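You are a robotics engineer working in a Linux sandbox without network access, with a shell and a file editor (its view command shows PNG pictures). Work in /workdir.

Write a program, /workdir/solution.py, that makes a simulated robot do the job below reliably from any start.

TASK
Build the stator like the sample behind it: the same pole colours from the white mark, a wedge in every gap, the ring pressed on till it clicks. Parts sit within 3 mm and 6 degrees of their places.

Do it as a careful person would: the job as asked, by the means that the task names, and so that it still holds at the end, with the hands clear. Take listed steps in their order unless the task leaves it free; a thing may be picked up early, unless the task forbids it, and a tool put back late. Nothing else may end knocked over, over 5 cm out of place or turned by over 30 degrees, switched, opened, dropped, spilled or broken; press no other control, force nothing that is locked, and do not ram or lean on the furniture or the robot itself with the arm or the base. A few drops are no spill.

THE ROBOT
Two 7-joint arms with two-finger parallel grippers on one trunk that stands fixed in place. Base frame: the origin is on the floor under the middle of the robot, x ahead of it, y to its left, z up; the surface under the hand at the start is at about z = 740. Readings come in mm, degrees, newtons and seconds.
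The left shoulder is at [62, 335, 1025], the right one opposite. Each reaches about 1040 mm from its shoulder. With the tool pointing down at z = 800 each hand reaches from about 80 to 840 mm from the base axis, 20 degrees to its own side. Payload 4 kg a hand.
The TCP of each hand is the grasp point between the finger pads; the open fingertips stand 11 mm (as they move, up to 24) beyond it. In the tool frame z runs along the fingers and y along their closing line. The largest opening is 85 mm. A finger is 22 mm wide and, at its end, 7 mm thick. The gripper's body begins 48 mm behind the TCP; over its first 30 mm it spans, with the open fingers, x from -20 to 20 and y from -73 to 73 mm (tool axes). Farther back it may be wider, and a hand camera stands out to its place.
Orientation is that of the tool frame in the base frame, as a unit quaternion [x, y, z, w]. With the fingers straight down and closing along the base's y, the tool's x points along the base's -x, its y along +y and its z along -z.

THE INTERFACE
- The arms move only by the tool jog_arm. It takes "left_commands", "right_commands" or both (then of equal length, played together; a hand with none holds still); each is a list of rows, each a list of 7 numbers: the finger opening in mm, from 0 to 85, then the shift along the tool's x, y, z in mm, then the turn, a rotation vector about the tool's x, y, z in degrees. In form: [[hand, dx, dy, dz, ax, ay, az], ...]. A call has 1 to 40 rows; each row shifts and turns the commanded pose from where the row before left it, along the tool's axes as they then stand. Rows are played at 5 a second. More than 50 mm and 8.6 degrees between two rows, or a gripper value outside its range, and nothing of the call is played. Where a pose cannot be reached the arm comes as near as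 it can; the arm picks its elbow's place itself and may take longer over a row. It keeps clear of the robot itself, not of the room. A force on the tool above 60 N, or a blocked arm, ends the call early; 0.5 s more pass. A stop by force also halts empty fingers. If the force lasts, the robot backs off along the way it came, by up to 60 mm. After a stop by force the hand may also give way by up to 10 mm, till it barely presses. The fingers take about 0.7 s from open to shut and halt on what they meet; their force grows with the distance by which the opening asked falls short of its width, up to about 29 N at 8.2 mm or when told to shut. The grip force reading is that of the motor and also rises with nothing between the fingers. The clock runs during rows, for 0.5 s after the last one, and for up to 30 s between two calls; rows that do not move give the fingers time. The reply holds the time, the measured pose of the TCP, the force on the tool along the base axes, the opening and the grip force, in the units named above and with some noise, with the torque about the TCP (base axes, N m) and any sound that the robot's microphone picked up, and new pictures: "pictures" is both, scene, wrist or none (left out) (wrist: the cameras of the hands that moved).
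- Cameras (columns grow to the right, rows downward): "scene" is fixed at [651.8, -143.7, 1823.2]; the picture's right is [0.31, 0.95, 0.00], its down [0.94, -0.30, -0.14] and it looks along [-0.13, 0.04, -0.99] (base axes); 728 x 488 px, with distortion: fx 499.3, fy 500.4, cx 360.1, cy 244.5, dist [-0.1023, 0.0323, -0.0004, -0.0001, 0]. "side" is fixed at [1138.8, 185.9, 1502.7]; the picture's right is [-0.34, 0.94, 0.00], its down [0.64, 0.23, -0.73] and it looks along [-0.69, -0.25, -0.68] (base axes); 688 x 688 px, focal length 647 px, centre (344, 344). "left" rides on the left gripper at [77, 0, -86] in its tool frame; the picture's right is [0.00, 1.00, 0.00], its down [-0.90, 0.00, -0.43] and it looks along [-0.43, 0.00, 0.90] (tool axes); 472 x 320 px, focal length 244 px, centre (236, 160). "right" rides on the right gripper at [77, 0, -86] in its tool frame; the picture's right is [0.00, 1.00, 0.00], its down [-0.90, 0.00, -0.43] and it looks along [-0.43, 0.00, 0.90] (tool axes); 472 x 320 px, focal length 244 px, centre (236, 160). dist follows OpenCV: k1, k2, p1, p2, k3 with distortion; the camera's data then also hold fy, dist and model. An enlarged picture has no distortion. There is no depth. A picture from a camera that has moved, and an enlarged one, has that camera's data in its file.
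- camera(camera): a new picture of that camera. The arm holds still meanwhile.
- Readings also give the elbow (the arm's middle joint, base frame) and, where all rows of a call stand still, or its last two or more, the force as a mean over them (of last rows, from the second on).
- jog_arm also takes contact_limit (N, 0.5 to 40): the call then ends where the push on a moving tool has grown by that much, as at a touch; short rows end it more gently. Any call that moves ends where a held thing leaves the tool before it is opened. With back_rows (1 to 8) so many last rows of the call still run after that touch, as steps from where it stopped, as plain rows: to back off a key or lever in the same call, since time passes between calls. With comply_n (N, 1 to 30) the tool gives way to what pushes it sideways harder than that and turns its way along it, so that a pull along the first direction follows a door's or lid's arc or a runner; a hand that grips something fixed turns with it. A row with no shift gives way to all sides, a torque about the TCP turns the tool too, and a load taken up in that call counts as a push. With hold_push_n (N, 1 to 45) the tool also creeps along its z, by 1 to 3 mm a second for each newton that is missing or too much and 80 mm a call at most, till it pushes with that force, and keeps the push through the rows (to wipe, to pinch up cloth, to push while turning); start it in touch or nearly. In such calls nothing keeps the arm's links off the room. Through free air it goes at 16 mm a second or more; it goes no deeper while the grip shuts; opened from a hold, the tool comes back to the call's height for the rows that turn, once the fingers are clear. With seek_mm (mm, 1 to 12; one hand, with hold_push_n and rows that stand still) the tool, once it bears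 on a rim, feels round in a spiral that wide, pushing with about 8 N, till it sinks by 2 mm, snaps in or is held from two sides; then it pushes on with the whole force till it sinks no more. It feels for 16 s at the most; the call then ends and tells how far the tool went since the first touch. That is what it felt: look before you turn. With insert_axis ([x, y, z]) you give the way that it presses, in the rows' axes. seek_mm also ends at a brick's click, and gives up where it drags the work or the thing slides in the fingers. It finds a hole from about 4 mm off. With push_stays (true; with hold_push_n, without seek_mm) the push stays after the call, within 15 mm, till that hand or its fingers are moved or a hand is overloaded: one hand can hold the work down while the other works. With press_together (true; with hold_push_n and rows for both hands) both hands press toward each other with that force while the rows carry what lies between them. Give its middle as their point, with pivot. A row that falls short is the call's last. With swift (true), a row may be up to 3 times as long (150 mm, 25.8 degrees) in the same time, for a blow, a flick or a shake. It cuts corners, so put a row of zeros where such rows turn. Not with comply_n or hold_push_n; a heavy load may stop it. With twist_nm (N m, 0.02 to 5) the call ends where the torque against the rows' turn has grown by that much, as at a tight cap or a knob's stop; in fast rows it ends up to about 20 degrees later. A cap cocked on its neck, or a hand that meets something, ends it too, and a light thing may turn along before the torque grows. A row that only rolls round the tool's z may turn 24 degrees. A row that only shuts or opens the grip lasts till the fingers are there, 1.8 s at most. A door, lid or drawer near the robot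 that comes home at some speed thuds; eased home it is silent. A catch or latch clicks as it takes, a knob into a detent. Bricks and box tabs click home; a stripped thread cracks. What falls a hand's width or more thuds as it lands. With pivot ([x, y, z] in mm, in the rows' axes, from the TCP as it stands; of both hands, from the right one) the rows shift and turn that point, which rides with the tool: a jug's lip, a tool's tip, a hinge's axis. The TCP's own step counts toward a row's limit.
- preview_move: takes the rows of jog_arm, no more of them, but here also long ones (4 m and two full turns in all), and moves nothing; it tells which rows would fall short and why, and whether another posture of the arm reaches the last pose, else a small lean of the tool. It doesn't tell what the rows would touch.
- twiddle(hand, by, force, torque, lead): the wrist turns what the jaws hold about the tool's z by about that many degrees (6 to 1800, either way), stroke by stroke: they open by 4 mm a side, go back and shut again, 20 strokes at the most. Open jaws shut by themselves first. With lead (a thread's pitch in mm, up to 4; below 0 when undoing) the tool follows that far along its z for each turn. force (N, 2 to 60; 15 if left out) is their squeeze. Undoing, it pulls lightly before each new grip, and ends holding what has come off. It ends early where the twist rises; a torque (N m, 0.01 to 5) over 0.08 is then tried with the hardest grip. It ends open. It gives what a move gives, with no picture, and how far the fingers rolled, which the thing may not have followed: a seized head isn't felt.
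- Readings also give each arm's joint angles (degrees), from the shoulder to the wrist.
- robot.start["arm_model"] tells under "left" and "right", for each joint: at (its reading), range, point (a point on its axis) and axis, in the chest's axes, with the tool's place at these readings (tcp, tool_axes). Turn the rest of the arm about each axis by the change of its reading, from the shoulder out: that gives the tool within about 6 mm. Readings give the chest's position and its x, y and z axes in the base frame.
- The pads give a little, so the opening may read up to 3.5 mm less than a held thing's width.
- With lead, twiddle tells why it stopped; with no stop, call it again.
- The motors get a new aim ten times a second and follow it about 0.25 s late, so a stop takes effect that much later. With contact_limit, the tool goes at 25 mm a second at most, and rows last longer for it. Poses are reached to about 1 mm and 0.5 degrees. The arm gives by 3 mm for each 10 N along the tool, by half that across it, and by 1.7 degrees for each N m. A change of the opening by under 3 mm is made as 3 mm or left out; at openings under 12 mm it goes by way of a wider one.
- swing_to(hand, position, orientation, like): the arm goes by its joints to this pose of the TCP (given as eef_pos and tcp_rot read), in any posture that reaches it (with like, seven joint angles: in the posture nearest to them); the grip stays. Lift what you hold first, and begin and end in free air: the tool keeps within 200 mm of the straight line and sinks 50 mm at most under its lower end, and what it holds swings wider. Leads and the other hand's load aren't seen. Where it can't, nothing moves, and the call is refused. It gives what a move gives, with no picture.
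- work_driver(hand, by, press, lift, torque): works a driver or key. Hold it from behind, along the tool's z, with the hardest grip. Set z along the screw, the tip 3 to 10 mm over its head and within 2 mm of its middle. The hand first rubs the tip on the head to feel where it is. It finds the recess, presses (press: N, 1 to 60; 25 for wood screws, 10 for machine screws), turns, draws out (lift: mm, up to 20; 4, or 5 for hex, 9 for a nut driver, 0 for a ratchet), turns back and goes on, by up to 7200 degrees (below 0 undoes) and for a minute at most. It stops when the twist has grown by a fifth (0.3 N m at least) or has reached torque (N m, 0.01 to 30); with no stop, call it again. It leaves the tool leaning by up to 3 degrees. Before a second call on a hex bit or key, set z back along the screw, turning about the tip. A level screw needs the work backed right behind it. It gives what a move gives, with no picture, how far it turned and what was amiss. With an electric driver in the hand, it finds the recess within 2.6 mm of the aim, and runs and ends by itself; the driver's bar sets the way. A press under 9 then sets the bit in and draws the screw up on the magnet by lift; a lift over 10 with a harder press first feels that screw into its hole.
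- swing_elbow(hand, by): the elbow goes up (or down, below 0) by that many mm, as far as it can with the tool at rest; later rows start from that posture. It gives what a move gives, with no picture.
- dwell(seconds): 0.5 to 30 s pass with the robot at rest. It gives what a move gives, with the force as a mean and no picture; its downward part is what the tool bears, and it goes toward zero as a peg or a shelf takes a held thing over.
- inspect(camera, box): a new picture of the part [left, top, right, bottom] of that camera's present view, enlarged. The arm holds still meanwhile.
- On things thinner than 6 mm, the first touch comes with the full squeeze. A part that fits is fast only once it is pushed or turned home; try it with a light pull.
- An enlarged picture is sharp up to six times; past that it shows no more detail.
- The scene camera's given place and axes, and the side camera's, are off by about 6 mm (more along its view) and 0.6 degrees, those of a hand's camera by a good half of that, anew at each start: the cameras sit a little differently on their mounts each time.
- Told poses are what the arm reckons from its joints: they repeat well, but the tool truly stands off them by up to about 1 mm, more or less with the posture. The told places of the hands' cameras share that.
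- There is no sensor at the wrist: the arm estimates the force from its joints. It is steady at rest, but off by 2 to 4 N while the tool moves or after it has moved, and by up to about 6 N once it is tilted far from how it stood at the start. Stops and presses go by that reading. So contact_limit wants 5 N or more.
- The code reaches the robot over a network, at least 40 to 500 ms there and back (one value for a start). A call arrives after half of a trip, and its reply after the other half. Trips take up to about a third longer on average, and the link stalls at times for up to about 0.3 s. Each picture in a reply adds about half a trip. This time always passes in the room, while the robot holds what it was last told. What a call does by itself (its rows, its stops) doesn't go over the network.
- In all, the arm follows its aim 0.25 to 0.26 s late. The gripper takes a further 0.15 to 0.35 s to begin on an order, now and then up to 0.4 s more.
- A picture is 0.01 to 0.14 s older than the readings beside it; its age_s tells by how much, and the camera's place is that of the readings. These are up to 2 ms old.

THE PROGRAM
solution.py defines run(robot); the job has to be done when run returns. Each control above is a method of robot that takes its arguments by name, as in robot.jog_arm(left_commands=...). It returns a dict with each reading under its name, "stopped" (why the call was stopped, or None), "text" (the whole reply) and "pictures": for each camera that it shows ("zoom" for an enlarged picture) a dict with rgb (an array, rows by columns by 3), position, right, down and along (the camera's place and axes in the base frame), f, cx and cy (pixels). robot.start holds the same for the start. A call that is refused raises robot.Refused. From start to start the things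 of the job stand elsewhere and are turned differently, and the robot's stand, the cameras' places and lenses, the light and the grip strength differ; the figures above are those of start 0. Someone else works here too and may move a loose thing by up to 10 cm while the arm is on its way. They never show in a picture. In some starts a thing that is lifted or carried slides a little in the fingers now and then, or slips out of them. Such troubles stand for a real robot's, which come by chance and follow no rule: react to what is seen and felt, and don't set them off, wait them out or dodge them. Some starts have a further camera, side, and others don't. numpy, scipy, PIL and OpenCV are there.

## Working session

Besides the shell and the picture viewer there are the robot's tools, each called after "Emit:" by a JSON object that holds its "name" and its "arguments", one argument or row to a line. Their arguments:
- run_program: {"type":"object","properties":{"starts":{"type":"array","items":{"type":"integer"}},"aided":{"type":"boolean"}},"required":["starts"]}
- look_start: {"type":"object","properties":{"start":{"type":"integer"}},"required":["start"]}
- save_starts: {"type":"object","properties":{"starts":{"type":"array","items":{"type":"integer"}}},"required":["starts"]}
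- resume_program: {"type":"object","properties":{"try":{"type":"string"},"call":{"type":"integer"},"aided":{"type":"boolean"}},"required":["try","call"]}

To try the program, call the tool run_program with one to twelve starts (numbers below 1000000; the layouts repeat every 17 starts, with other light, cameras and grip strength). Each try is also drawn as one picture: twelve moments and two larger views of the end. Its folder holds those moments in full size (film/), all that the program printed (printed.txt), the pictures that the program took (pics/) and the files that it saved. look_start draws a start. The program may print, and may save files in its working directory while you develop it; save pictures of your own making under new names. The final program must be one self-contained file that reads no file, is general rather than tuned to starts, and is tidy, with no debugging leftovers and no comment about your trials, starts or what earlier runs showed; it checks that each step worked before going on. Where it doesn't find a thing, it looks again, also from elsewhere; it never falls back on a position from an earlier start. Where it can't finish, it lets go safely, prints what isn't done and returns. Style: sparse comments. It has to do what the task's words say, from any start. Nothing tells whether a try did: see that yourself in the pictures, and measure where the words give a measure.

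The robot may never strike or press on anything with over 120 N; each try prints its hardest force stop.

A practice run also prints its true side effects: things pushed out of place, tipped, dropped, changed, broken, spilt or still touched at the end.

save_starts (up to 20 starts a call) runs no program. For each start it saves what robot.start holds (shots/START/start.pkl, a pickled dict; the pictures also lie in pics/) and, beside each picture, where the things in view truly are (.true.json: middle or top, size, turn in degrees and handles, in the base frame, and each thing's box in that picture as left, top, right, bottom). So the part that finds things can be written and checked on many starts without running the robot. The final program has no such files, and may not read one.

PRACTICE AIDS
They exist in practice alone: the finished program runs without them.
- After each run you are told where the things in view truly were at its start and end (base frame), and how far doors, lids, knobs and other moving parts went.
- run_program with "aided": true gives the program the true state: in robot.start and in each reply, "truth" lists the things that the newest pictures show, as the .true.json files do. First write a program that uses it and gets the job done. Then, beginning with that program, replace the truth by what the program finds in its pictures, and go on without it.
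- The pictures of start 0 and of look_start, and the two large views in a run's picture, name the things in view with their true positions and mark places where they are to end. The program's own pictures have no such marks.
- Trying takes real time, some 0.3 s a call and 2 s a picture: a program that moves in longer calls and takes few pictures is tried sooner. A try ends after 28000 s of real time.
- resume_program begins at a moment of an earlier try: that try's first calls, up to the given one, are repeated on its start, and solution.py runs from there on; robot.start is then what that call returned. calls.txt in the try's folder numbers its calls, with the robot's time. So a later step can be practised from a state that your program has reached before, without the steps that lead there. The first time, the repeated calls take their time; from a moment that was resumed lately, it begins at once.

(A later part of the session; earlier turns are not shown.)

Emit:
{"name": "run_program", "arguments": {
  "starts": [3,5,6,7,11,15,16,17],
  "aided": true
}}

```text
start 3: the program ran to its end; ended at 559 s after 275 calls; force stops 0; side effects: none; picture: runs/021_start3/film.png
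truly, at the start (base frame, mm): red pole middle [691.0, 189.0, 773.0], turned -62.0 degrees; coil wedge middle [546.0, -156.0, 766.0], turned -103.0 degrees; yellow pole middle [573.0, 131.0, 773.0], turned 29.0 degrees; coil wedge middle [632.0, -365.0, 766.0], turned -34.0 degrees; blue pole middle [525.0, 300.0, 773.0], turned -159.0 degrees; coil wedge middle [636.0, -433.0, 766.0], turned -146.0 degrees; red pole middle [710.0, 315.0, 773.0], turned 65.0 degrees; coil wedge middle [686.0, -192.0, 766.0], turned -1.0 degrees; yellow pole middle [700.0, 79.0, 773.0], turned -174.0 degrees; coil wedge middle [590.0, -206.0, 766.0], turned 104.0 degrees; blue pole middle [484.0, 124.0, 773.0], turned 155.0 degrees; coil wedge middle [606.0, -307.0, 766.0], turned -140.0 degrees; locking ring middle [840.0, -214.0, 756.0], turned -78.0 degrees
truly, at the end (base frame, mm): red pole middle [607.0, -70.0, 787.0], turned 180.0 degrees; coil wedge middle [609.0, -97.0, 780.0], turned -150.0 degrees; yellow pole middle [631.0, -111.0, 787.0], turned -120.0 degrees; coil wedge middle [702.0, -43.0, 780.0], turned 30.0 degrees; blue pole middle [678.0, -112.0, 787.0], turned -59.0 degrees; coil wedge middle [655.0, -17.0, 780.0], turned 89.0 degrees; red pole middle [703.0, -70.0, 787.0], turned 0.0 degrees; coil wedge middle [609.0, -44.0, 780.0], turned 150.0 degrees; yellow pole middle [678.0, -29.0, 787.0], turned 59.0 degrees; coil wedge middle [702.0, -97.0, 780.0], turned -29.0 degrees; blue pole middle [631.0, -29.0, 787.0], turned 119.0 degrees; coil wedge middle [655.0, -124.0, 780.0], turned -89.0 degrees; locking ring middle [655.0, -70.0, 817.0], turned -90.0 degrees
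CLICK True

start 5: the program ran to its end; ended at 823 s after 373 calls; force stops 0; side effects: none; picture: runs/021_start5/film.png
truly, at the start (base frame, mm): red pole middle [667.0, 176.0, 773.0], turned -162.0 degrees; coil wedge middle [583.0, -395.0, 766.0], turned -51.0 degrees; yellow pole middle [518.0, 79.0, 773.0], turned -9.0 degrees; coil wedge middle [480.0, -303.0, 766.0], turned -74.0 degrees; blue pole middle [530.0, 240.0, 773.0], turned -165.0 degrees; coil wedge middle [441.0, -415.0, 766.0], turned -160.0 degrees; red pole middle [605.0, 155.0, 773.0], turned 86.0 degrees; coil wedge middle [455.0, -237.0, 766.0], turned 17.0 degrees; yellow pole middle [671.0, 50.0, 773.0], turned -108.0 degrees; coil wedge middle [527.0, -367.0, 766.0], turned 69.0 degrees; blue pole middle [596.0, 41.0, 773.0], turned 169.0 degrees; coil wedge middle [637.0, -496.0, 766.0], turned 23.0 degrees; locking ring middle [731.0, -294.0, 756.0], turned -50.0 degrees
truly, at the end (base frame, mm): red pole middle [557.0, -121.0, 787.0], turned 179.0 degrees; coil wedge middle [605.0, -66.0, 780.0], turned 90.0 degrees; yellow pole middle [581.0, -162.0, 787.0], turned -121.0 degrees; coil wedge middle [651.0, -147.0, 780.0], turned -29.0 degrees; blue pole middle [582.0, -78.0, 787.0], turned 121.0 degrees; coil wedge middle [559.0, -147.0, 780.0], turned -150.0 degrees; red pole middle [653.0, -121.0, 787.0], turned 0.0 degrees; coil wedge middle [605.0, -174.0, 780.0], turned -90.0 degrees; yellow pole middle [629.0, -79.0, 787.0], turned 60.0 degrees; coil wedge middle [651.0, -94.0, 780.0], turned 30.0 degrees; blue pole middle [628.0, -161.0, 787.0], turned -58.0 degrees; coil wedge middle [560.0, -94.0, 780.0], turned 151.0 degrees; locking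 ring middle [605.0, -120.0, 817.0], turned 89.0 degrees
the red pole slipped out of the fingers 148
no red pole is to be seen at 604, -119 160
the red pole does not go in 219
the red pole slipped out of the fingers 466
no red pole is to be seen at 604, -119 477
no wedge is to be seen at 370, -29 660
CLICK True

start 6: the program ran to its end; ended at 1116 s after 552 calls; force stops 0; side effects: none; picture: runs/021_start6/film.png
truly, at the start (base frame, mm): red pole middle [583.0, 205.0, 773.0], turned -121.0 degrees; coil wedge middle [416.0, -137.0, 766.0], turned -85.0 degrees; yellow pole middle [389.0, 114.0, 773.0], turned -175.0 degrees; coil wedge middle [412.0, -232.0, 766.0], turned -58.0 degrees; blue pole middle [420.0, 298.0, 773.0], turned 178.0 degrees; coil wedge middle [419.0, -393.0, 766.0], turned -72.0 degrees; red pole middle [519.0, 283.0, 773.0], turned 28.0 degrees; coil wedge middle [471.0, -252.0, 766.0], turned -19.0 degrees; yellow pole middle [598.0, 73.0, 773.0], turned -124.0 degrees; coil wedge middle [401.0, -282.0, 766.0], turned 73.0 degrees; blue pole middle [498.0, 151.0, 773.0], turned 157.0 degrees; coil wedge middle [509.0, -318.0, 766.0], turned -83.0 degrees; locking ring middle [650.0, -320.0, 756.0], turned -87.0 degrees
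truly, at the end (base frame, mm): red pole middle [507.0, -70.0, 787.0], turned -180.0 degrees; coil wedge middle [417.0, -137.0, 766.0], turned -85.0 degrees; yellow pole middle [531.0, -111.0, 787.0], turned -119.0 degrees; coil wedge middle [556.0, -123.0, 780.0], turned -91.0 degrees; blue pole middle [579.0, -111.0, 787.0], turned -61.0 degrees; coil wedge middle [419.0, -392.0, 766.0], turned -70.0 degrees; red pole middle [603.0, -70.0, 787.0], turned -1.0 degrees; coil wedge middle [470.0, -251.0, 766.0], turned -19.0 degrees; yellow pole middle [579.0, -29.0, 787.0], turned 61.0 degrees; coil wedge middle [508.0, -97.0, 780.0], turned -150.0 degrees; blue pole middle [531.0, -28.0, 787.0], turned 120.0 degrees; coil wedge middle [461.0, 160.0, 748.0], turned -150.0 degrees; locking ring middle [650.0, -320.0, 756.0], turned -87.0 degrees
the wedge is not in its seat 359
no wedge is to be seen at 555, -69 394
the wedge does not go in 456
no wedge is to be seen at 405, 536 477
the wedge does not go in 568
the wedge does not go in 636
the wedge does not go in 710
the wedge does not go in 775
no wedge is to be seen at 527, -150 833
the wedge does not go in 892
the wedge does not go in 964
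the wedge slipped out of the fingers 1003
no hand camera can be brought to look at 458, 159 1096
no hand camera can be brought to look at 460, 159 1110
STOPPED the wedge could not be fitted

start 7: the program ran to its end; ended at 831 s after 401 calls; force stops 0; side effects: none; picture: runs/021_start7/film.png
truly, at the start (base frame, mm): red pole middle [690.0, 261.0, 773.0], turned -84.0 degrees; coil wedge middle [482.0, -185.0, 766.0], turned -119.0 degrees; yellow pole middle [562.0, 126.0, 773.0], turned 29.0 degrees; coil wedge middle [535.0, -228.0, 766.0], turned -61.0 degrees; blue pole middle [556.0, 376.0, 773.0], turned -167.0 degrees; coil wedge middle [612.0, -413.0, 766.0], turned -93.0 degrees; red pole middle [650.0, 369.0, 773.0], turned 59.0 degrees; coil wedge middle [578.0, -136.0, 766.0], turned -7.0 degrees; yellow pole middle [697.0, 157.0, 773.0], turned -94.0 degrees; coil wedge middle [603.0, -272.0, 766.0], turned 73.0 degrees; blue pole middle [519.0, 256.0, 773.0], turned 174.0 degrees; coil wedge middle [526.0, -348.0, 766.0], turned -22.0 degrees; locking ring middle [748.0, -246.0, 756.0], turned -105.0 degrees; sample stator middle [859.0, 112.0, 815.0], turned -78.0 degrees
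truly, at the end (base frame, mm): red pole middle [607.0, -20.0, 787.0], turned 180.0 degrees; coil wedge middle [608.0, -47.0, 780.0], turned -149.0 degrees; yellow pole middle [631.0, -61.0, 787.0], turned -119.0 degrees; coil wedge middle [655.0, -73.0, 780.0], turned -89.0 degrees; blue pole middle [631.0, 21.0, 787.0], turned 120.0 degrees; coil wedge middle [702.0, 7.0, 780.0], turned 30.0 degrees; red pole middle [703.0, -20.0, 787.0], turned 0.0 degrees; coil wedge middle [655.0, 33.0, 780.0], turned 90.0 degrees; yellow pole middle [679.0, 22.0, 787.0], turned 60.0 degrees; coil wedge middle [701.0, -47.0, 780.0], turned -29.0 degrees; blue pole middle [679.0, -61.0, 787.0], turned -59.0 degrees; coil wedge middle [547.0, -343.0, 753.0], turned -171.0 degrees; locking ring middle [748.0, -246.0, 756.0], turned -105.0 degrees
the red pole slipped out of the fingers 120
no red pole is to be seen at 654, -19 131
the wedge slipped out of the fingers 423
no wedge is to be seen at 654, -19 440
no hand camera can be brought to look at 547, -343 452
no wedge is to be seen at 436, 317 584
no wedge is to be seen at 441, 377 593
no wedge is to be seen at 436, 259 602
no wedge is to be seen at 438, 482 611
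no wedge is to be seen at 441, 199 658
no wedge is to be seen at 438, 162 668
no hand camera can be brought to look at 547, -343 678
no hand camera can be brought to look at 547, -343 689
no wedge is to be seen at 530, 590 738
no wedge is to be seen at 436, 317 746
no wedge is to be seen at 438, 377 754
no wedge is to be seen at 436, 259 764
no wedge is to be seen at 582, -65 808
no wedge is to be seen at 441, 199 818
no wedge is to be seen at 441, 482 828
STOPPED the wedge could not be fitted

start 11: the program ran to its end; ended at 2504 s after 1094 calls; force stops 0; side effects: none; picture: runs/021_start11/film.png
truly, at the start (base frame, mm): red pole middle [689.0, 185.0, 773.0], turned -82.0 degrees; coil wedge middle [493.0, -130.0, 766.0], turned -83.0 degrees; yellow pole middle [546.0, 128.0, 773.0], turned 31.0 degrees; coil wedge middle [539.0, -339.0, 766.0], turned -25.0 degrees; blue pole middle [520.0, 227.0, 773.0], turned 173.0 degrees; coil wedge middle [516.0, -398.0, 766.0], turned -151.0 degrees; red pole middle [714.0, 247.0, 773.0], turned -18.0 degrees; coil wedge middle [508.0, -248.0, 766.0], turned -10.0 degrees; yellow pole middle [744.0, 51.0, 773.0], turned -115.0 degrees; coil wedge middle [563.0, -215.0, 766.0], turned 100.0 degrees; blue pole middle [624.0, 210.0, 773.0], turned 42.0 degrees; coil wedge middle [716.0, -425.0, 766.0], turned -97.0 degrees; locking ring middle [715.0, -289.0, 756.0], turned -83.0 degrees
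truly, at the end (base frame, mm): red pole middle [607.0, -70.0, 787.0], turned -179.0 degrees; coil wedge middle [701.0, -96.0, 780.0], turned -29.0 degrees; yellow pole middle [631.0, -111.0, 787.0], turned -119.0 degrees; coil wedge middle [655.0, -17.0, 780.0], turned 90.0 degrees; blue pole middle [679.0, -111.0, 787.0], turned -60.0 degrees; coil wedge middle [656.0, -124.0, 780.0], turned -90.0 degrees; red pole middle [703.0, -70.0, 787.0], turned 0.0 degrees; coil wedge middle [608.0, -97.0, 780.0], turned -149.0 degrees; yellow pole middle [679.0, -28.0, 787.0], turned 60.0 degrees; coil wedge middle [702.0, -43.0, 780.0], turned 30.0 degrees; blue pole middle [631.0, -29.0, 787.0], turned 120.0 degrees; coil wedge middle [681.0, -393.0, 753.0], turned -152.0 degrees; locking ring middle [715.0, -289.0, 756.0], turned -83.0 degrees
the grip on the red pole is not right 161
the wedge is not in its seat 538
no wedge is to be seen at 655, -69 558
the wedge does not go in 623
the wedge does not go in 698
the wedge does not go in 821
no wedge is to be seen at 436, 134 849
no wedge is to be seen at 431, 11 863
no wedge is to be seen at 434, 394 874
no wedge is to be seen at 434, 516 924
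the wedge does not go in 993
no wedge is to be seen at 436, 464 1014
the wedge does not go in 1076
no wedge is to be seen at 530, 550 1140
the wedge does not go in 1234
the wedge does not go in 1314
no wedge is to be seen at 436, 134 1339
no wedge is to be seen at 429, 11 1352
no wedge is to be seen at 434, 394 1407
no wedge is to be seen at 434, 514 1416
the wedge does not go in 1483
no wedge is to be seen at 436, 464 1504
no wedge is to be seen at 530, 547 1557
the wedge does not go in 1619
the wedge does not go in 1694
the wedge does not go in 1772
no hand camera can be brought to look at 680, -392 1851
no hand camera can be brought to look at 680, -392 1864
no hand camera can be brought to look at 681, -392 1876
no wedge is to be seen at 655, -69 1897
no hand camera can be brought to look at 544, -336 1942
no hand camera can be brought to look at 680, -392 1985
no hand camera can be brought to look at 544, -336 1990
no wedge is to be seen at 431, 396 1998
no wedge is to be seen at 431, 11 2010
no wedge is to be seen at 436, 529 2063
no wedge is to be seen at 431, 289 2073
no wedge is to be seen at 436, 134 2084
no wedge is to be seen at 655, -69 2106
no wedge is to be seen at 530, 550 2159
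no hand camera can be brought to look at 681, -392 2202
no wedge is to be seen at 431, 396 2214
no wedge is to be seen at 434, 514 2224
no wedge is to be seen at 431, 291 2234
no wedge is to be seen at 436, 134 2286
no wedge is to be seen at 429, 11 2299
no wedge is to be seen at 655, -69 2320
no hand camera can be brought to look at 681, -392 2333
no wedge is to be seen at 530, 550 2388
no hand camera can be brought to look at 681, -378 2392
no wedge is to be seen at 434, 394 2401
no wedge is to be seen at 434, 516 2411
no wedge is to be seen at 439, 136 2464
no wedge is to be seen at 431, 11 2476
no wedge is to be seen at 655, -69 2498
STOPPED the wedge could not be fitted

start 15: the program ran to its end; ended at 682 s after 289 calls; force stops 0; side effects: none; picture: runs/021_start15/film.png
truly, at the start (base frame, mm): red pole middle [710.0, 181.0, 773.0], turned -101.0 degrees; coil wedge middle [529.0, -260.0, 766.0], turned -85.0 degrees; yellow pole middle [605.0, 96.0, 773.0], turned 41.0 degrees; coil wedge middle [485.0, -332.0, 766.0], turned -57.0 degrees; blue pole middle [642.0, 187.0, 773.0], turned 173.0 degrees; coil wedge middle [638.0, -312.0, 766.0], turned -160.0 degrees; red pole middle [633.0, 320.0, 773.0], turned -131.0 degrees; coil wedge middle [583.0, -273.0, 766.0], turned -35.0 degrees; yellow pole middle [742.0, 110.0, 773.0], turned -97.0 degrees; coil wedge middle [555.0, -214.0, 766.0], turned 167.0 degrees; blue pole middle [526.0, 81.0, 773.0], turned 136.0 degrees; coil wedge middle [678.0, -396.0, 766.0], turned -120.0 degrees; locking ring middle [858.0, -294.0, 756.0], turned -50.0 degrees
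truly, at the end (base frame, mm): red pole middle [607.0, -69.0, 787.0], turned -179.0 degrees; coil wedge middle [655.0, -123.0, 780.0], turned -91.0 degrees; yellow pole middle [679.0, -28.0, 787.0], turned 60.0 degrees; coil wedge middle [609.0, -96.0, 780.0], turned -149.0 degrees; blue pole middle [679.0, -111.0, 787.0], turned -60.0 degrees; coil wedge middle [655.0, -16.0, 780.0], turned 90.0 degrees; red pole middle [702.0, -70.0, 787.0], turned 0.0 degrees; coil wedge middle [701.0, -43.0, 780.0], turned 30.0 degrees; yellow pole middle [631.0, -111.0, 787.0], turned -120.0 degrees; coil wedge middle [702.0, -97.0, 780.0], turned -30.0 degrees; blue pole middle [631.0, -28.0, 787.0], turned 120.0 degrees; coil wedge middle [609.0, -42.0, 780.0], turned 150.0 degrees; locking ring middle [655.0, -70.0, 817.0], turned -90.0 degrees
the yellow pole slipped out of the fingers 225
no yellow pole is to be seen at 655, -70 237
CLICK True

start 16: the program ran to its end; ended at 911 s after 382 calls; force stops 0; side effects: none; picture: runs/021_start16/film.png
truly, at the start (base frame, mm): red pole middle [692.0, 290.0, 773.0], turned -58.0 degrees; coil wedge middle [443.0, -65.0, 766.0], turned -122.0 degrees; yellow pole middle [493.0, 181.0, 773.0], turned 31.0 degrees; coil wedge middle [417.0, -127.0, 766.0], turned -39.0 degrees; blue pole middle [574.0, 315.0, 773.0], turned -140.0 degrees; coil wedge middle [414.0, -207.0, 766.0], turned 84.0 degrees; red pole middle [718.0, 368.0, 773.0], turned 100.0 degrees; coil wedge middle [582.0, -95.0, 766.0], turned -16.0 degrees; yellow pole middle [611.0, 162.0, 773.0], turned -105.0 degrees; coil wedge middle [547.0, -252.0, 766.0], turned 36.0 degrees; blue pole middle [489.0, 305.0, 773.0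], turned -168.0 degrees; coil wedge middle [484.0, -205.0, 766.0], turned -128.0 degrees; locking ring middle [681.0, -238.0, 756.0], turned -166.0 degrees
truly, at the end (base frame, mm): red pole middle [602.0, 30.0, 787.0], turned 1.0 degrees; coil wedge middle [555.0, -24.0, 780.0], turned -90.0 degrees; yellow pole middle [531.0, -12.0, 787.0], turned -120.0 degrees; coil wedge middle [409.0, -101.0, 748.0], turned 0.0 degrees; blue pole middle [531.0, 71.0, 787.0], turned 120.0 degrees; coil wedge middle [509.0, 3.0, 780.0], turned -150.0 degrees; red pole middle [507.0, 30.0, 787.0], turned -180.0 degrees; coil wedge middle [555.0, 83.0, 780.0], turned 90.0 degrees; yellow pole middle [579.0, 71.0, 787.0], turned 60.0 degrees; coil wedge middle [601.0, 57.0, 780.0], turned 31.0 degrees; blue pole middle [579.0, -11.0, 787.0], turned -59.0 degrees; coil wedge middle [601.0, 3.0, 780.0], turned -31.0 degrees; locking ring middle [681.0, -238.0, 756.0], turned -166.0 degrees
the wedge slipped out of the fingers 427
no wedge is to be seen at 555, 29 440
no hand camera can be brought to look at 410, -101 493
no hand camera can be brought to look at 410, -101 599
no hand camera can be brought to look at 410, -101 613
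no hand camera can be brought to look at 411, -101 626
no wedge is to be seen at 555, 29 641
no wedge is to be seen at 480, -10 693
no hand camera can be brought to look at 411, -100 704
no hand camera can be brought to look at 410, -101 717
no wedge is to be seen at 555, 29 731
no wedge is to be seen at 532, -52 784
no hand camera can be brought to look at 411, -101 796
no hand camera can be brought to look at 410, -101 809
no wedge is to be seen at 555, 29 824
no wedge is to be seen at 480, -12 873
no hand camera can be brought to look at 411, -101 890
no hand camera can be brought to look at 410, -101 904
STOPPED the wedge could not be fitted

start 17: the program ran to its end; ended at 1546 s after 620 calls; force stops 0; side effects: none; picture: runs/021_start17/film.png
truly, at the start (base frame, mm): red pole middle [645.0, 89.0, 773.0], turned -60.0 degrees; coil wedge middle [383.0, -382.0, 766.0], turned -93.0 degrees; yellow pole middle [415.0, -97.0, 773.0], turned -172.0 degrees; coil wedge middle [414.0, -307.0, 766.0], turned -86.0 degrees; blue pole middle [412.0, 75.0, 773.0], turned 157.0 degrees; coil wedge middle [396.0, -506.0, 766.0], turned 164.0 degrees; red pole middle [628.0, 213.0, 773.0], turned 143.0 degrees; coil wedge middle [428.0, -370.0, 766.0], turned -9.0 degrees; yellow pole middle [507.0, -13.0, 773.0], turned 60.0 degrees; coil wedge middle [500.0, -286.0, 766.0], turned 76.0 degrees; blue pole middle [514.0, 109.0, 773.0], turned 163.0 degrees; coil wedge middle [496.0, -476.0, 766.0], turned -138.0 degrees; locking ring middle [693.0, -388.0, 756.0], turned -112.0 degrees
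truly, at the end (base frame, mm): red pole middle [507.0, -170.0, 787.0], turned 180.0 degrees; coil wedge middle [383.0, -382.0, 766.0], turned -93.0 degrees; yellow pole middle [531.0, -211.0, 787.0], turned -120.0 degrees; coil wedge middle [508.0, -197.0, 780.0], turned -150.0 degrees; blue pole middle [578.0, -211.0, 787.0], turned -59.0 degrees; coil wedge middle [601.0, -197.0, 780.0], turned -29.0 degrees; red pole middle [603.0, -170.0, 787.0], turned 0.0 degrees; coil wedge middle [428.0, -370.0, 766.0], turned -9.0 degrees; yellow pole middle [579.0, -128.0, 787.0], turned 60.0 degrees; coil wedge middle [601.0, -143.0, 780.0], turned 31.0 degrees; blue pole middle [531.0, -129.0, 787.0], turned 121.0 degrees; coil wedge middle [555.0, -224.0, 780.0], turned -90.0 degrees; locking ring middle [693.0, -388.0, 756.0], turned -112.0 degrees
no yellow pole is to be seen at 504, -12 193
no hand camera can be brought to look at 432, -369 338
no hand camera can be brought to look at 430, -368 363
no hand camera can be brought to look at 430, -369 384
it is unclear how the wedge sits in the fingers 415
no hand camera can be brought to look at 498, -284 485
it is unclear how the wedge sits in the fingers 524
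no hand camera can be brought to look at 549, -187 612
the wedge is no longer where it was seen 643
no hand camera can be brought to look at 393, -509 660
no hand camera can be brought to look at 430, -370 679
no hand camera can be brought to look at 426, -370 738
no hand camera can be brought to look at 546, -171 792
no hand camera can be brought to look at 384, -385 804
no hand camera can be brought to look at 431, -362 804
no hand camera can be brought to look at 393, -508 821
no wedge is to be seen at 482, -217 872
no hand camera can be brought to look at 540, -192 890
the wedge is no longer where it was seen 924
no hand camera can be brought to look at 427, -370 942
no wedge is to be seen at 537, -255 991
no hand camera can be brought to look at 541, -181 1008
no hand camera can be brought to look at 384, -385 1021
no hand camera can be brought to look at 431, -362 1021
the wedge is no longer where it was seen 1074
no wedge is to be seen at 554, -170 1149
the wedge is no longer where it was seen 1169
no hand camera can be brought to look at 430, -369 1185
no hand camera can be brought to look at 384, -385 1193
no wedge is to be seen at 482, -217 1236
no hand camera can be brought to look at 431, -362 1240
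no wedge is to be seen at 554, -170 1289
no hand camera can be brought to look at 429, -370 1328
no wedge is to be seen at 532, -252 1383
no hand camera can be brought to look at 429, -369 1400
no hand camera can be brought to look at 384, -385 1409
no hand camera can be brought to look at 431, -362 1409
no hand camera can be brought to look at 457, -340 1454
no wedge is to be seen at 554, -170 1502
the wedge is no longer where it was seen 1542
STOPPED the wedge could not be fitted
```

```bash
cd /workdir && for n in 6 11; do grep -n -m1 -B16 -A14 "not in its seat" runs/021_start$n/log.txt | grep -v "held \[" | cut -c1-165 | cut -d- -f2-; echo; done
```

```text
  predicted ERR [0.1, 1.1, -1.0] -3 tilt 1 326.5
  measure [0.02, -0.26, -0.3, -0.26, -0.41, -0.26] 0.81 H [0.23, -0.22, -0.2, 0.01, -0.0, -0.01] 0.85 22.8 [ 0.4 -0.6 -0.5] ERR [-0.0, 1.3, -1.3] -3 tilt 1
      -> 38 held
  down True 31.7 [-0.24, -0.68, 31.12, -0.14, -0.17, -0.09] [-1.8  0.9  0.4] 22.8
  seated [0.03, 0.25, 3.22, -0.5, 0.08, 0.05] 0.97 2 ERR [1.4, -1.3, 3.0] 0 tilt 0 []
      -> 39 seated
  pushed 10 [-0.27553174 -0.09588878 13.84950638] [ 0.8 -0.5  0.6]
  seated [0.0, 0.26, 3.12, -0.5, 0.0, 0.02] 0.97 2 ERR [1.4, -1.3, 2.9] 0 tilt 0 []
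      -> 40 seated
  pushed 20 [ 0.42446826  0.20411122 13.94950638] [-0.2  0.4  0.6]
  seated [0.02, 0.27, 3.05, -0.54, 0.06, 0.04] 0.96 2 ERR [1.4, -1.3, 2.8] 0 tilt 0 []
      -> 41 seated
  pushed 30 [-0.17553174 -0.59588878 13.74950638] [-5.9 -4.3 23.2]
  seated [0.05, 0.29, 2.67, -0.57, 0.11, 0.02] 0.97 2 ERR [1.4, -1.3, 2.4] 0 tilt 0 []
      -> 42 seated
169:TROUBLE the wedge is not in its seat [(34.6, []), (39.9, [])]
survey [0. 4.] [850.  48.] [('w', 430, -388), ('w', 422, -138), ('w', 518, -316), ('w', 480, -254), ('w', 405, 536), ('r', 652, -318)]
wedge to 90 by right from [556. -70.] t 363.0
    found [(0.48, 0), (0.43, 0), (0.43, 0), (0.39, 0), (0.46, 0), (0.38, 0), (0.35, 0)]
  locate wedge [548.57, -130.76, 751.79, -0.0, -0.0, 22.52] 0.48 0.05 ERR [-6.4, -8.8, -2.2] 113 tilt 0
      -> 43 find
    found [(0.41, 2), (0.41, 0), (0.44, 6), (0.41, 4), (0.38, 10), (0.4, 1), (0.42, 4)]
  locate wedge [563.58, -135.22, 741.13, 8.53, -1.87, -168.15] 0.44 0.03 ERR [5.9, -12.9, -13.0] -78 tilt 0
      -> 44 find
  locate wedge False 0.0 0.0 False
      -> 45 find
TROUBLE no wedge is to be seen at 555, -69 [(34.6, []), (85.0, [])]
survey [0. 4.] [850.  48.] [('w', 430, -388), ('w', 518, -316), ('w', 422, -138), ('w', 480, -254), ('w', 405, 536), ('r', 652, -318)]
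wedge to 90 by right from [ 430. -388.] t 400.0
    found [(0.88, 0), (0.72, 0), (0.67, 0), (0.71, 0), (0.63, 0), (0.78, 0), (0.67, 0)]

  predicted ERR [0.4, 1.0, -0.3] 0 tilt 1 502.3
  measure [-0.33, -0.26, 0.53, 1.14, 1.42, 0.26] 0.96 H [0.45, -0.01, 0.12, -0.0, -0.0, -0.01] 0.85 22.7 [-0.6 -0.5 -2. ] ERR [-0.4, 0.7, 0.2] 0 tilt 1
      -> 48 held
  down True 31.9 [0.23, -0.5, 31.42, -0.13, -0.24, -0.16] [-0.9  0.   1.2] 22.7
  seated [-0.13, 0.06, 3.04, -0.08, -0.15, -0.04] 0.89 2 ERR [1.6, 1.3, 3.7] 0 tilt 0 []
      -> 49 seated
  pushed 10 [ 0.2541984   0.99281703 12.95932742] [ 2.3 -0.7  1. ]
  seated [-0.18, -0.03, 6.1, 0.05, -0.26, 0.14] 0.79 12 ERR [1.4, 1.4, 6.7] 1 tilt 0 []
      -> 50 seated
  pushed 20 [ 0.5541984   0.59281703 13.05932742] [-3.3 -0.8 14.7]
  seated [-0.08, 0.06, 4.32, -0.09, -0.17, 0.09] 0.79 12 ERR [1.6, 1.2, 4.9] -0 tilt 0 []
      -> 51 seated
  pushed 30 [ 0.2541984   0.79281703 13.25932742] [-0.7 -2.3 17.1]
  seated [-0.04, 0.08, 4.72, -0.04, -0.13, -0.02] 0.8 2 ERR [1.6, 1.2, 5.3] -1 tilt 0 []
      -> 52 seated
219:TROUBLE the wedge is not in its seat [(34.9, []), (40.0, [])]
survey [-6.  4.] [908. -38.] [('w', 542, -338), ('w', 716, -421), ('w', 499, -128), ('w', 564, -211), ('w', 436, 134), ('w', 432, 9), ('w', 434, 394), ('w', 434,
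wedge to 90 by right from [655. -69.] t 543.2
    found [(0.46, 0), (0.42, 0), (0.41, 0), (0.41, 0), (0.41, 0), (0.42, 0), (0.44, 0)]
  locate wedge [663.3, -71.46, 752.63, -0.0, -0.0, -120.24] 0.46 0.04 ERR [9.3, 52.5, -1.4] -31 tilt 0
      -> 53 find
  locate wedge False 0.0 0.0 False
      -> 54 find
TROUBLE no wedge is to be seen at 655, -69 [(34.9, []), (85.1, [])]
survey [-6.  4.] [908. -38.] [('w', 542, -336), ('w', 716, -421), ('w', 499, -128), ('w', 564, -208), ('w', 436, 134), ('w', 432, 9), ('w', 434, 396), ('w', 434,
wedge to 90 by right from [ 542. -336.] t 563.4
    found [(0.86, 0), (0.77, 0), (0.74, 90), (0.68, 90), (0.71, 0), (0.71, 0), (0.65, 90)]
  locate wedge [538.81, -338.36, 740.44, 0.01, -0.0, -25.54] 0.86 0.09 ERR [-0.2, 0.6, 0.4] -1 tilt 0
      -> 55 find
  plan right 0.0 w 23.2 tilt 0 0 twist -10 -94 goal [ 655. -123.  755.] 0
```

```bash
cd /workdir && ls && wc -l src/*.py && cat build.sh && cat src/a_geom.py
```

```text
__pycache__
build.sh
my
pics
runs
shots
solution.py
src
src_v2
start0
  278 src/a_geom.py
  402 src/b2_find.py
  109 src/b_vision.py
  174 src/c_arm.py
   90 src/d_plan.py
   26 src/dbg.py
  580 src/e_job.py
   45 src/exp1.py
   52 src/exp2.py
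   13 src/exp3.py
   30 src/exp4.py
   11 src/exp5.py
   14 src/x_resume.py
 1824 total
#!/bin/bash
cd /workdir; cat src/{a_geom,b_vision,b2_find,c_arm,dbg,d_plan,e_job}.py "$@" > solution.py; python -m py_compile solution.py
"""Builds a six-pole stator after the sample: poles, wedges, locking ring. Units: mm, degrees, N."""
import functools
import itertools

import cv2
import numpy as np
from scipy.ndimage import gaussian_filter1d
from scipy.spatial import ConvexHull
from scipy.spatial.transform import Rotation

TABLE_Z = 740.0
SAFE_Z = TABLE_Z + 84     # above all loose parts and the seated poles
RIM = 67.0            # top of the housing over the table
POLE_H, POLE_W, POLE_T = 66.0, 36.6, 24.8
CORE_LOW, CORE_TOP = 13.0, 53.0
WEDGE_H, WEDGE_L = 52.0, 26.4
RING_OUT, RING_IN, RING_H, SKIRT = 80.2, 62.8, 12.5, 7.0
TAB_R, TAB_T, TAB_W, TAB_TOP = 71.5, 14.0, 22.0, 30.5
BORE, HOUSING_R = 60.0, 76.2
POLE_R, WEDGE_R = 47.0, 53.6      # seats, from the housing's axis
PLATE_W, PLATE_H = 98.0, 12.0     # half width and height of the housing's base
RING_SEAT = 5.8                   # foot of the seated ring under the housing's top
UP = np.array([0.0, 0.0, 1.0])


class Trouble(Exception):
    """A step did not work out."""


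# ---------------------------------------------------------------- frames

def frame(p=(0, 0, 0), turn=(0, 0, 0)):
    T = np.eye(4)
    T[:3, :3] = Rotation.from_rotvec(turn, degrees=True).as_matrix()
    T[:3, 3] = p
    return T


def spin(yaw, p=(0, 0, 0)):
    return frame(p, (0, 0, yaw))


def lying(roll, yaw):
    """A part's z level along the yaw, with its side at the bearing `roll` down."""
    return spin(yaw) @ frame(turn=(0, 90, 0)) @ spin(-roll)


def inv(T):
    return np.linalg.inv(T)


def carry(T, points):
    return np.asarray(points, float) @ T[:3, :3].T + T[:3, 3]


def shifted(T, by):
    return frame(by) @ T


def raised(T, dz):
    return frame((0, 0, dz)) @ T


def at_height(T, z):
    return raised(T, z - T[2, 3])


def turn_of(T):
    return Rotation.from_matrix(T[:3, :3]).as_rotvec(degrees=True)


def yaw_of(T):
    return np.degrees(np.arctan2(T[1, 0], T[0, 0]))


def tilt_of(T):
    return np.degrees(np.arccos(min(1.0, abs(T[2, 2]))))


def upright(T):
    return bool(tilt_of(T) < 6)


def wrap(angle, period=360):
    return (angle + period / 2) % period - period / 2


def unit(v):
    return v / (np.linalg.norm(v, axis=-1, keepdims=True) + 1e-12)


def heading(angle):
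    a = np.radians(angle)
    return np.stack([np.cos(a), np.sin(a), 0 * a], -1)


def bearing(v):
    return np.degrees(np.arctan2(v[1], v[0]))


def apart(a, b):
    return np.hypot(a[0] - b[0], a[1] - b[1])


def gap(A, B):
    """Distance and angle between two frames."""
    return np.linalg.norm(A[:3, 3] - B[:3, 3]), np.linalg.norm(turn_of(inv(A) @ B))


# ---------------------------------------------------------------- shapes

def prism(outline, low, high, axis=2):
    return np.vstack([np.insert(np.array(outline, float), axis, h, axis=1) for h in (low, high)])


def block(x, y, z):
    return prism([(x[0], y[0]), (x[1], y[0]), (x[1], y[1]), (x[0], y[1])], *z)


def rounded(inset, radius, angles=(0, 45, 90)):
    w, h = POLE_W / 2 - inset - radius, POLE_H / 2 - inset - radius
    return np.array([heading(90.0 * k + a)[:2] * radius + (sx * w, sy * h + POLE_H / 2)
                     for k, (sx, sy) in enumerate([(1, 1), (-1, 1), (-1, -1), (1, -1)]) for a in angles])


def grown(outline, by):
    edge = unit(np.roll(outline, -1, 0) - outline)
    n = edge[:, ::-1] * (1, -1)
    m = np.roll(n, 1, 0)
    return outline + by * (n + m) / (1 + (n * m).sum(1))[:, None]


def loop(points):
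    return list(zip(points, np.roll(points, -1, 0)))


def prism_edges(solid, shortest=0.0):
    low, high = np.split(solid, 2)
    return [e for e in loop(low) + loop(high) + list(zip(low, high)) if np.linalg.norm(e[1] - e[0]) > shortest]


def circle(radius, z, step=5.0):
    return heading(np.arange(0, 360, step)) * radius + (0, 0, z)


class Shape:
    """Convex solids (each coloured or not) and points along the edges that show in a picture.

    Contours are (point, tangent, normal) on round faces, which show only where the view grazes them."""

    def __init__(self, solids, edges=(), contours=(), coloured=None, spacing=2.5):
        self.solids = solids
        self.coloured = coloured or [True] * len(solids)
        self.planes = [np.unique(ConvexHull(s).equations.round(6), axis=0) for s in solids]
        self.corners = np.vstack(solids)
        self.middle = self.corners.mean(0)
        self.radius = np.linalg.norm(self.corners - self.middle, axis=1).max()
        self.turnover = frame((0, 0, self.corners[:, 2].max()), (180, 0, 0))
        marks = list(contours)
        for a, b in edges:
            n = max(1, int(np.linalg.norm(b - a) / spacing))
            marks += [(a + (0.08 + 0.84 * (i + 0.5) / n) * (b - a), unit(b - a), np.zeros(3)) for i in range(n)]
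        self.points, self.tangents, self.normals = np.reshape(marks, (-1, 3, 3)).transpose(1, 0, 2)

    def facing(self, T, eye):
        """Which of its edge points show from the eye."""
        rays = unit(self.points - carry(inv(T), eye))
        seen = (abs((rays * self.tangents).sum(1)) < 0.965) & (abs((rays * self.normals).sum(1)) < 0.13)
        seen[seen] = ~self.hides(T, eye, carry(T, self.points[seen]))
        return seen

    def hides(self, T, eye, points, margin=-0.15):
        back = inv(T)
        points, eye = carry(back, points), carry(back, eye)
        hidden = np.zeros(len(points), bool)
        for planes in self.planes:
            start = points @ planes[:, :3].T + planes[:, 3] - margin
            slope = (eye - points) @ planes[:, :3].T + 1e-9
            t = -start / slope
            hidden |= np.where(slope < 0, t, 0).max(1) < np.where(slope > 0, t, 1).min(1)
        return hidden

    def distance(self, T, points):
        """About how near the points come to it; below 0 inside."""
        points = carry(inv(T), points)
        points = points[np.linalg.norm(points - self.middle, axis=1) < self.radius + 10]
        return min((points @ p[:, :3].T + p[:, 3]).max(1).min() for p in self.planes) if len(points) else np.inf

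    def centre(self, T):
        return carry(T, self.middle)

    def foot(self, T):
        return carry(T, self.corners)[:, 2].min()

    def placed(self, T, place, floor):
        """T, shifted so that it rests on the floor with its middle over the place."""
        return shifted(T, (*(np.asarray(place)[:2] - self.centre(T)[:2]), floor - self.foot(T)))

    def end_up(self, T):
        return T if T[2, 2] > 0 else T @ self.turnover


def pole_shape():
    t = POLE_T / 2
    flanges = [prism(rounded(0.25, 2.9), s * (t - 3), s * t, 0) for s in (1, -1)]
    band = prism(rounded(0.8, 8), -3.1, 3.1, 0)
    coil = prism(rounded(1.8, 6), 3 - t, t - 3, 0)
    tail = prism([(t, -4.25), (t + 7.35, -8), (t + 7.35, 8), (t, 4.25)], CORE_LOW, CORE_TOP)
    shoes = [prism([(-t, 0), (-t, s * 13.1), (-t - 7.4, s * 13.1), (-t - 4.6, s * 5), (-t - 4.3, 0)], CORE_LOW, CORE_TOP)
             for s in (1, -1)]
    edges = [e for s in flanges + [band] for e in prism_edges(s, 12)] + prism_edges(tail)
    edges += [e for s in shoes for e in prism_edges(s) if min(abs(e[0][1]), abs(e[1][1])) > 13]
    angles = np.arange(7.5, 90, 15)
    contours = [((x, *p), (1, 0, 0), (0, *n))
                for inset, radius, across in [(0.25, 2.9, (1 - t, 2 - t, t - 2, t - 1)), (0.8, 8, (-1.5, 0, 1.5))] for x in across
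                for p, n in zip(rounded(inset, radius, angles), rounded(-1, 1, angles) - rounded(0, 0, angles))]
    return Shape(flanges + [coil, tail] + shoes, edges, contours, [True] * 3 + [False] * 3)


def wedge_shape():
    h = WEDGE_L / 2
    outline = np.array([(-h, -1.64), (7.24, -13.36), (h, -3.3), (h, 3.3), (7.24, 13.36), (-h, 1.64)])
    body, ends = prism(outline, 1.4, WEDGE_H - 1.4), prism(grown(outline, -1.25), 0, WEDGE_H)
    return Shape([np.vstack([body, ends])], prism_edges(body) + loop(ends[:6]) + loop(ends[6:]), spacing=1.5)


def ring_shape():
    arcs = [np.vstack([heading(np.array([a, a + 15.0])) * r + (0, 0, z)
                       for r, z in [(RING_IN + 0.5, SKIRT), (RING_IN + 0.5, RING_H), (RING_OUT - 1, RING_H),
                                    (RING_OUT, RING_H - 1), (RING_OUT, 0), (HOUSING_R, 0)]])
            for a in range(0, 360, 15)]
    tabs = [block((s * TAB_R - 6.8, s * TAB_R + 6.8), (-10.6, 10.6), (RING_H, TAB_TOP - 0.7)) for s in (1, -1)]
    rims = [(RING_OUT, 0), (RING_OUT, RING_H - 1.1), (RING_IN, RING_H - 0.6), (RING_IN, SKIRT)]
    edges = [e for r, z in rims for e in loop(circle(r, z, 3))]
    return Shape(arcs + tabs, edges + [e for t in tabs for e in prism_edges(t)[4:]])


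def housing_shape():
    """Origin in the middle of its top, x towards a slot."""
    corner = BORE * np.tan(np.pi / 6)
    side = np.array([(BORE, -corner, 0), (BORE, -5.05, 0), (67.25, -8.25, 0), (67.25, 8.25, 0), (BORE, 5.05, 0)])
    bore = np.vstack([carry(spin(60 * k), side) for k in range(6)])[:, :2]
    wall, top = prism(bore, -40, -1.5), prism(grown(bore, 1.35), 0, 0)[:30]
    edges = loop(top) + loop(wall[30:]) + [e for i, e in enumerate(loop(wall[:30])) if i % 5 in (0, 4)]
    edges += [(wall[i], wall[i + 30]) for i in range(30) if i % 5 in (1, 4)]
    edges += loop(circle(HOUSING_R - 1.4, 0, 3)) + loop(circle(HOUSING_R, -1.4, 3))
    solids = []
    for k in range(6):
        for s in (1, -1):
            plan = np.array([(BORE, 5.05), (67.25, 8.25), (67.25, 0), (76, 0), (73.5, 19.7), (65.8, 38), (BORE, corner)])
            for part in (plan[[0, 1, 4, 5, 6]], plan[[1, 2, 3, 4]]):
                solids.append(carry(spin(60 * k), prism(part * (1, s), -40, -1.5)))
    return Shape(solids, edges)


def base_shape():
    """The housing's plate, bolts and collar, in its frame."""
    low, top = -RIM, PLATE_H - RIM
    bolts = [block((x - 7, x + 7), (y - 7, y + 7), (top, top + 7)) for x in (-88.5, 88.5) for y in (-88.5, 88.5)]
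    collar = [prism([heading(a + d)[:2] * r for d in (0, 30.0) for r in (66, 86)], top, top + 20) for a in range(0, 360, 30)]
    return Shape([block((-PLATE_W, PLATE_W), (-PLATE_W, PLATE_W), (low, top))] + bolts + collar)


def hand_shape(opening):
    """Fingers and knuckles in the tool frame."""
    w, tip = opening / 2, fingertip(opening)
    return Shape([block((-x, x), (s * y0, s * y1), z) for s in (1, -1) for x, y0, y1, z in
                  [(11, w, w + 7.5, (tip - 38, tip)), (14, w + 2, w + 22, (-40, tip - 24)), (20, w, 73, (-48, tip - 48)),
                   (20, 0, 73, (-80, -46))]])


def fingertip(opening):
    """How far the fingertips stand beyond the TCP."""
    return np.interp(opening, [0, 25, 45, 65, 85], [24, 23.3, 21.3, 17.4, 11])


POLE, WEDGE, RING, HOUSING, BASE = pole_shape(), wedge_shape(), ring_shape(), housing_shape(), base_shape()
CORE = Shape(POLE.solids[3:])
```

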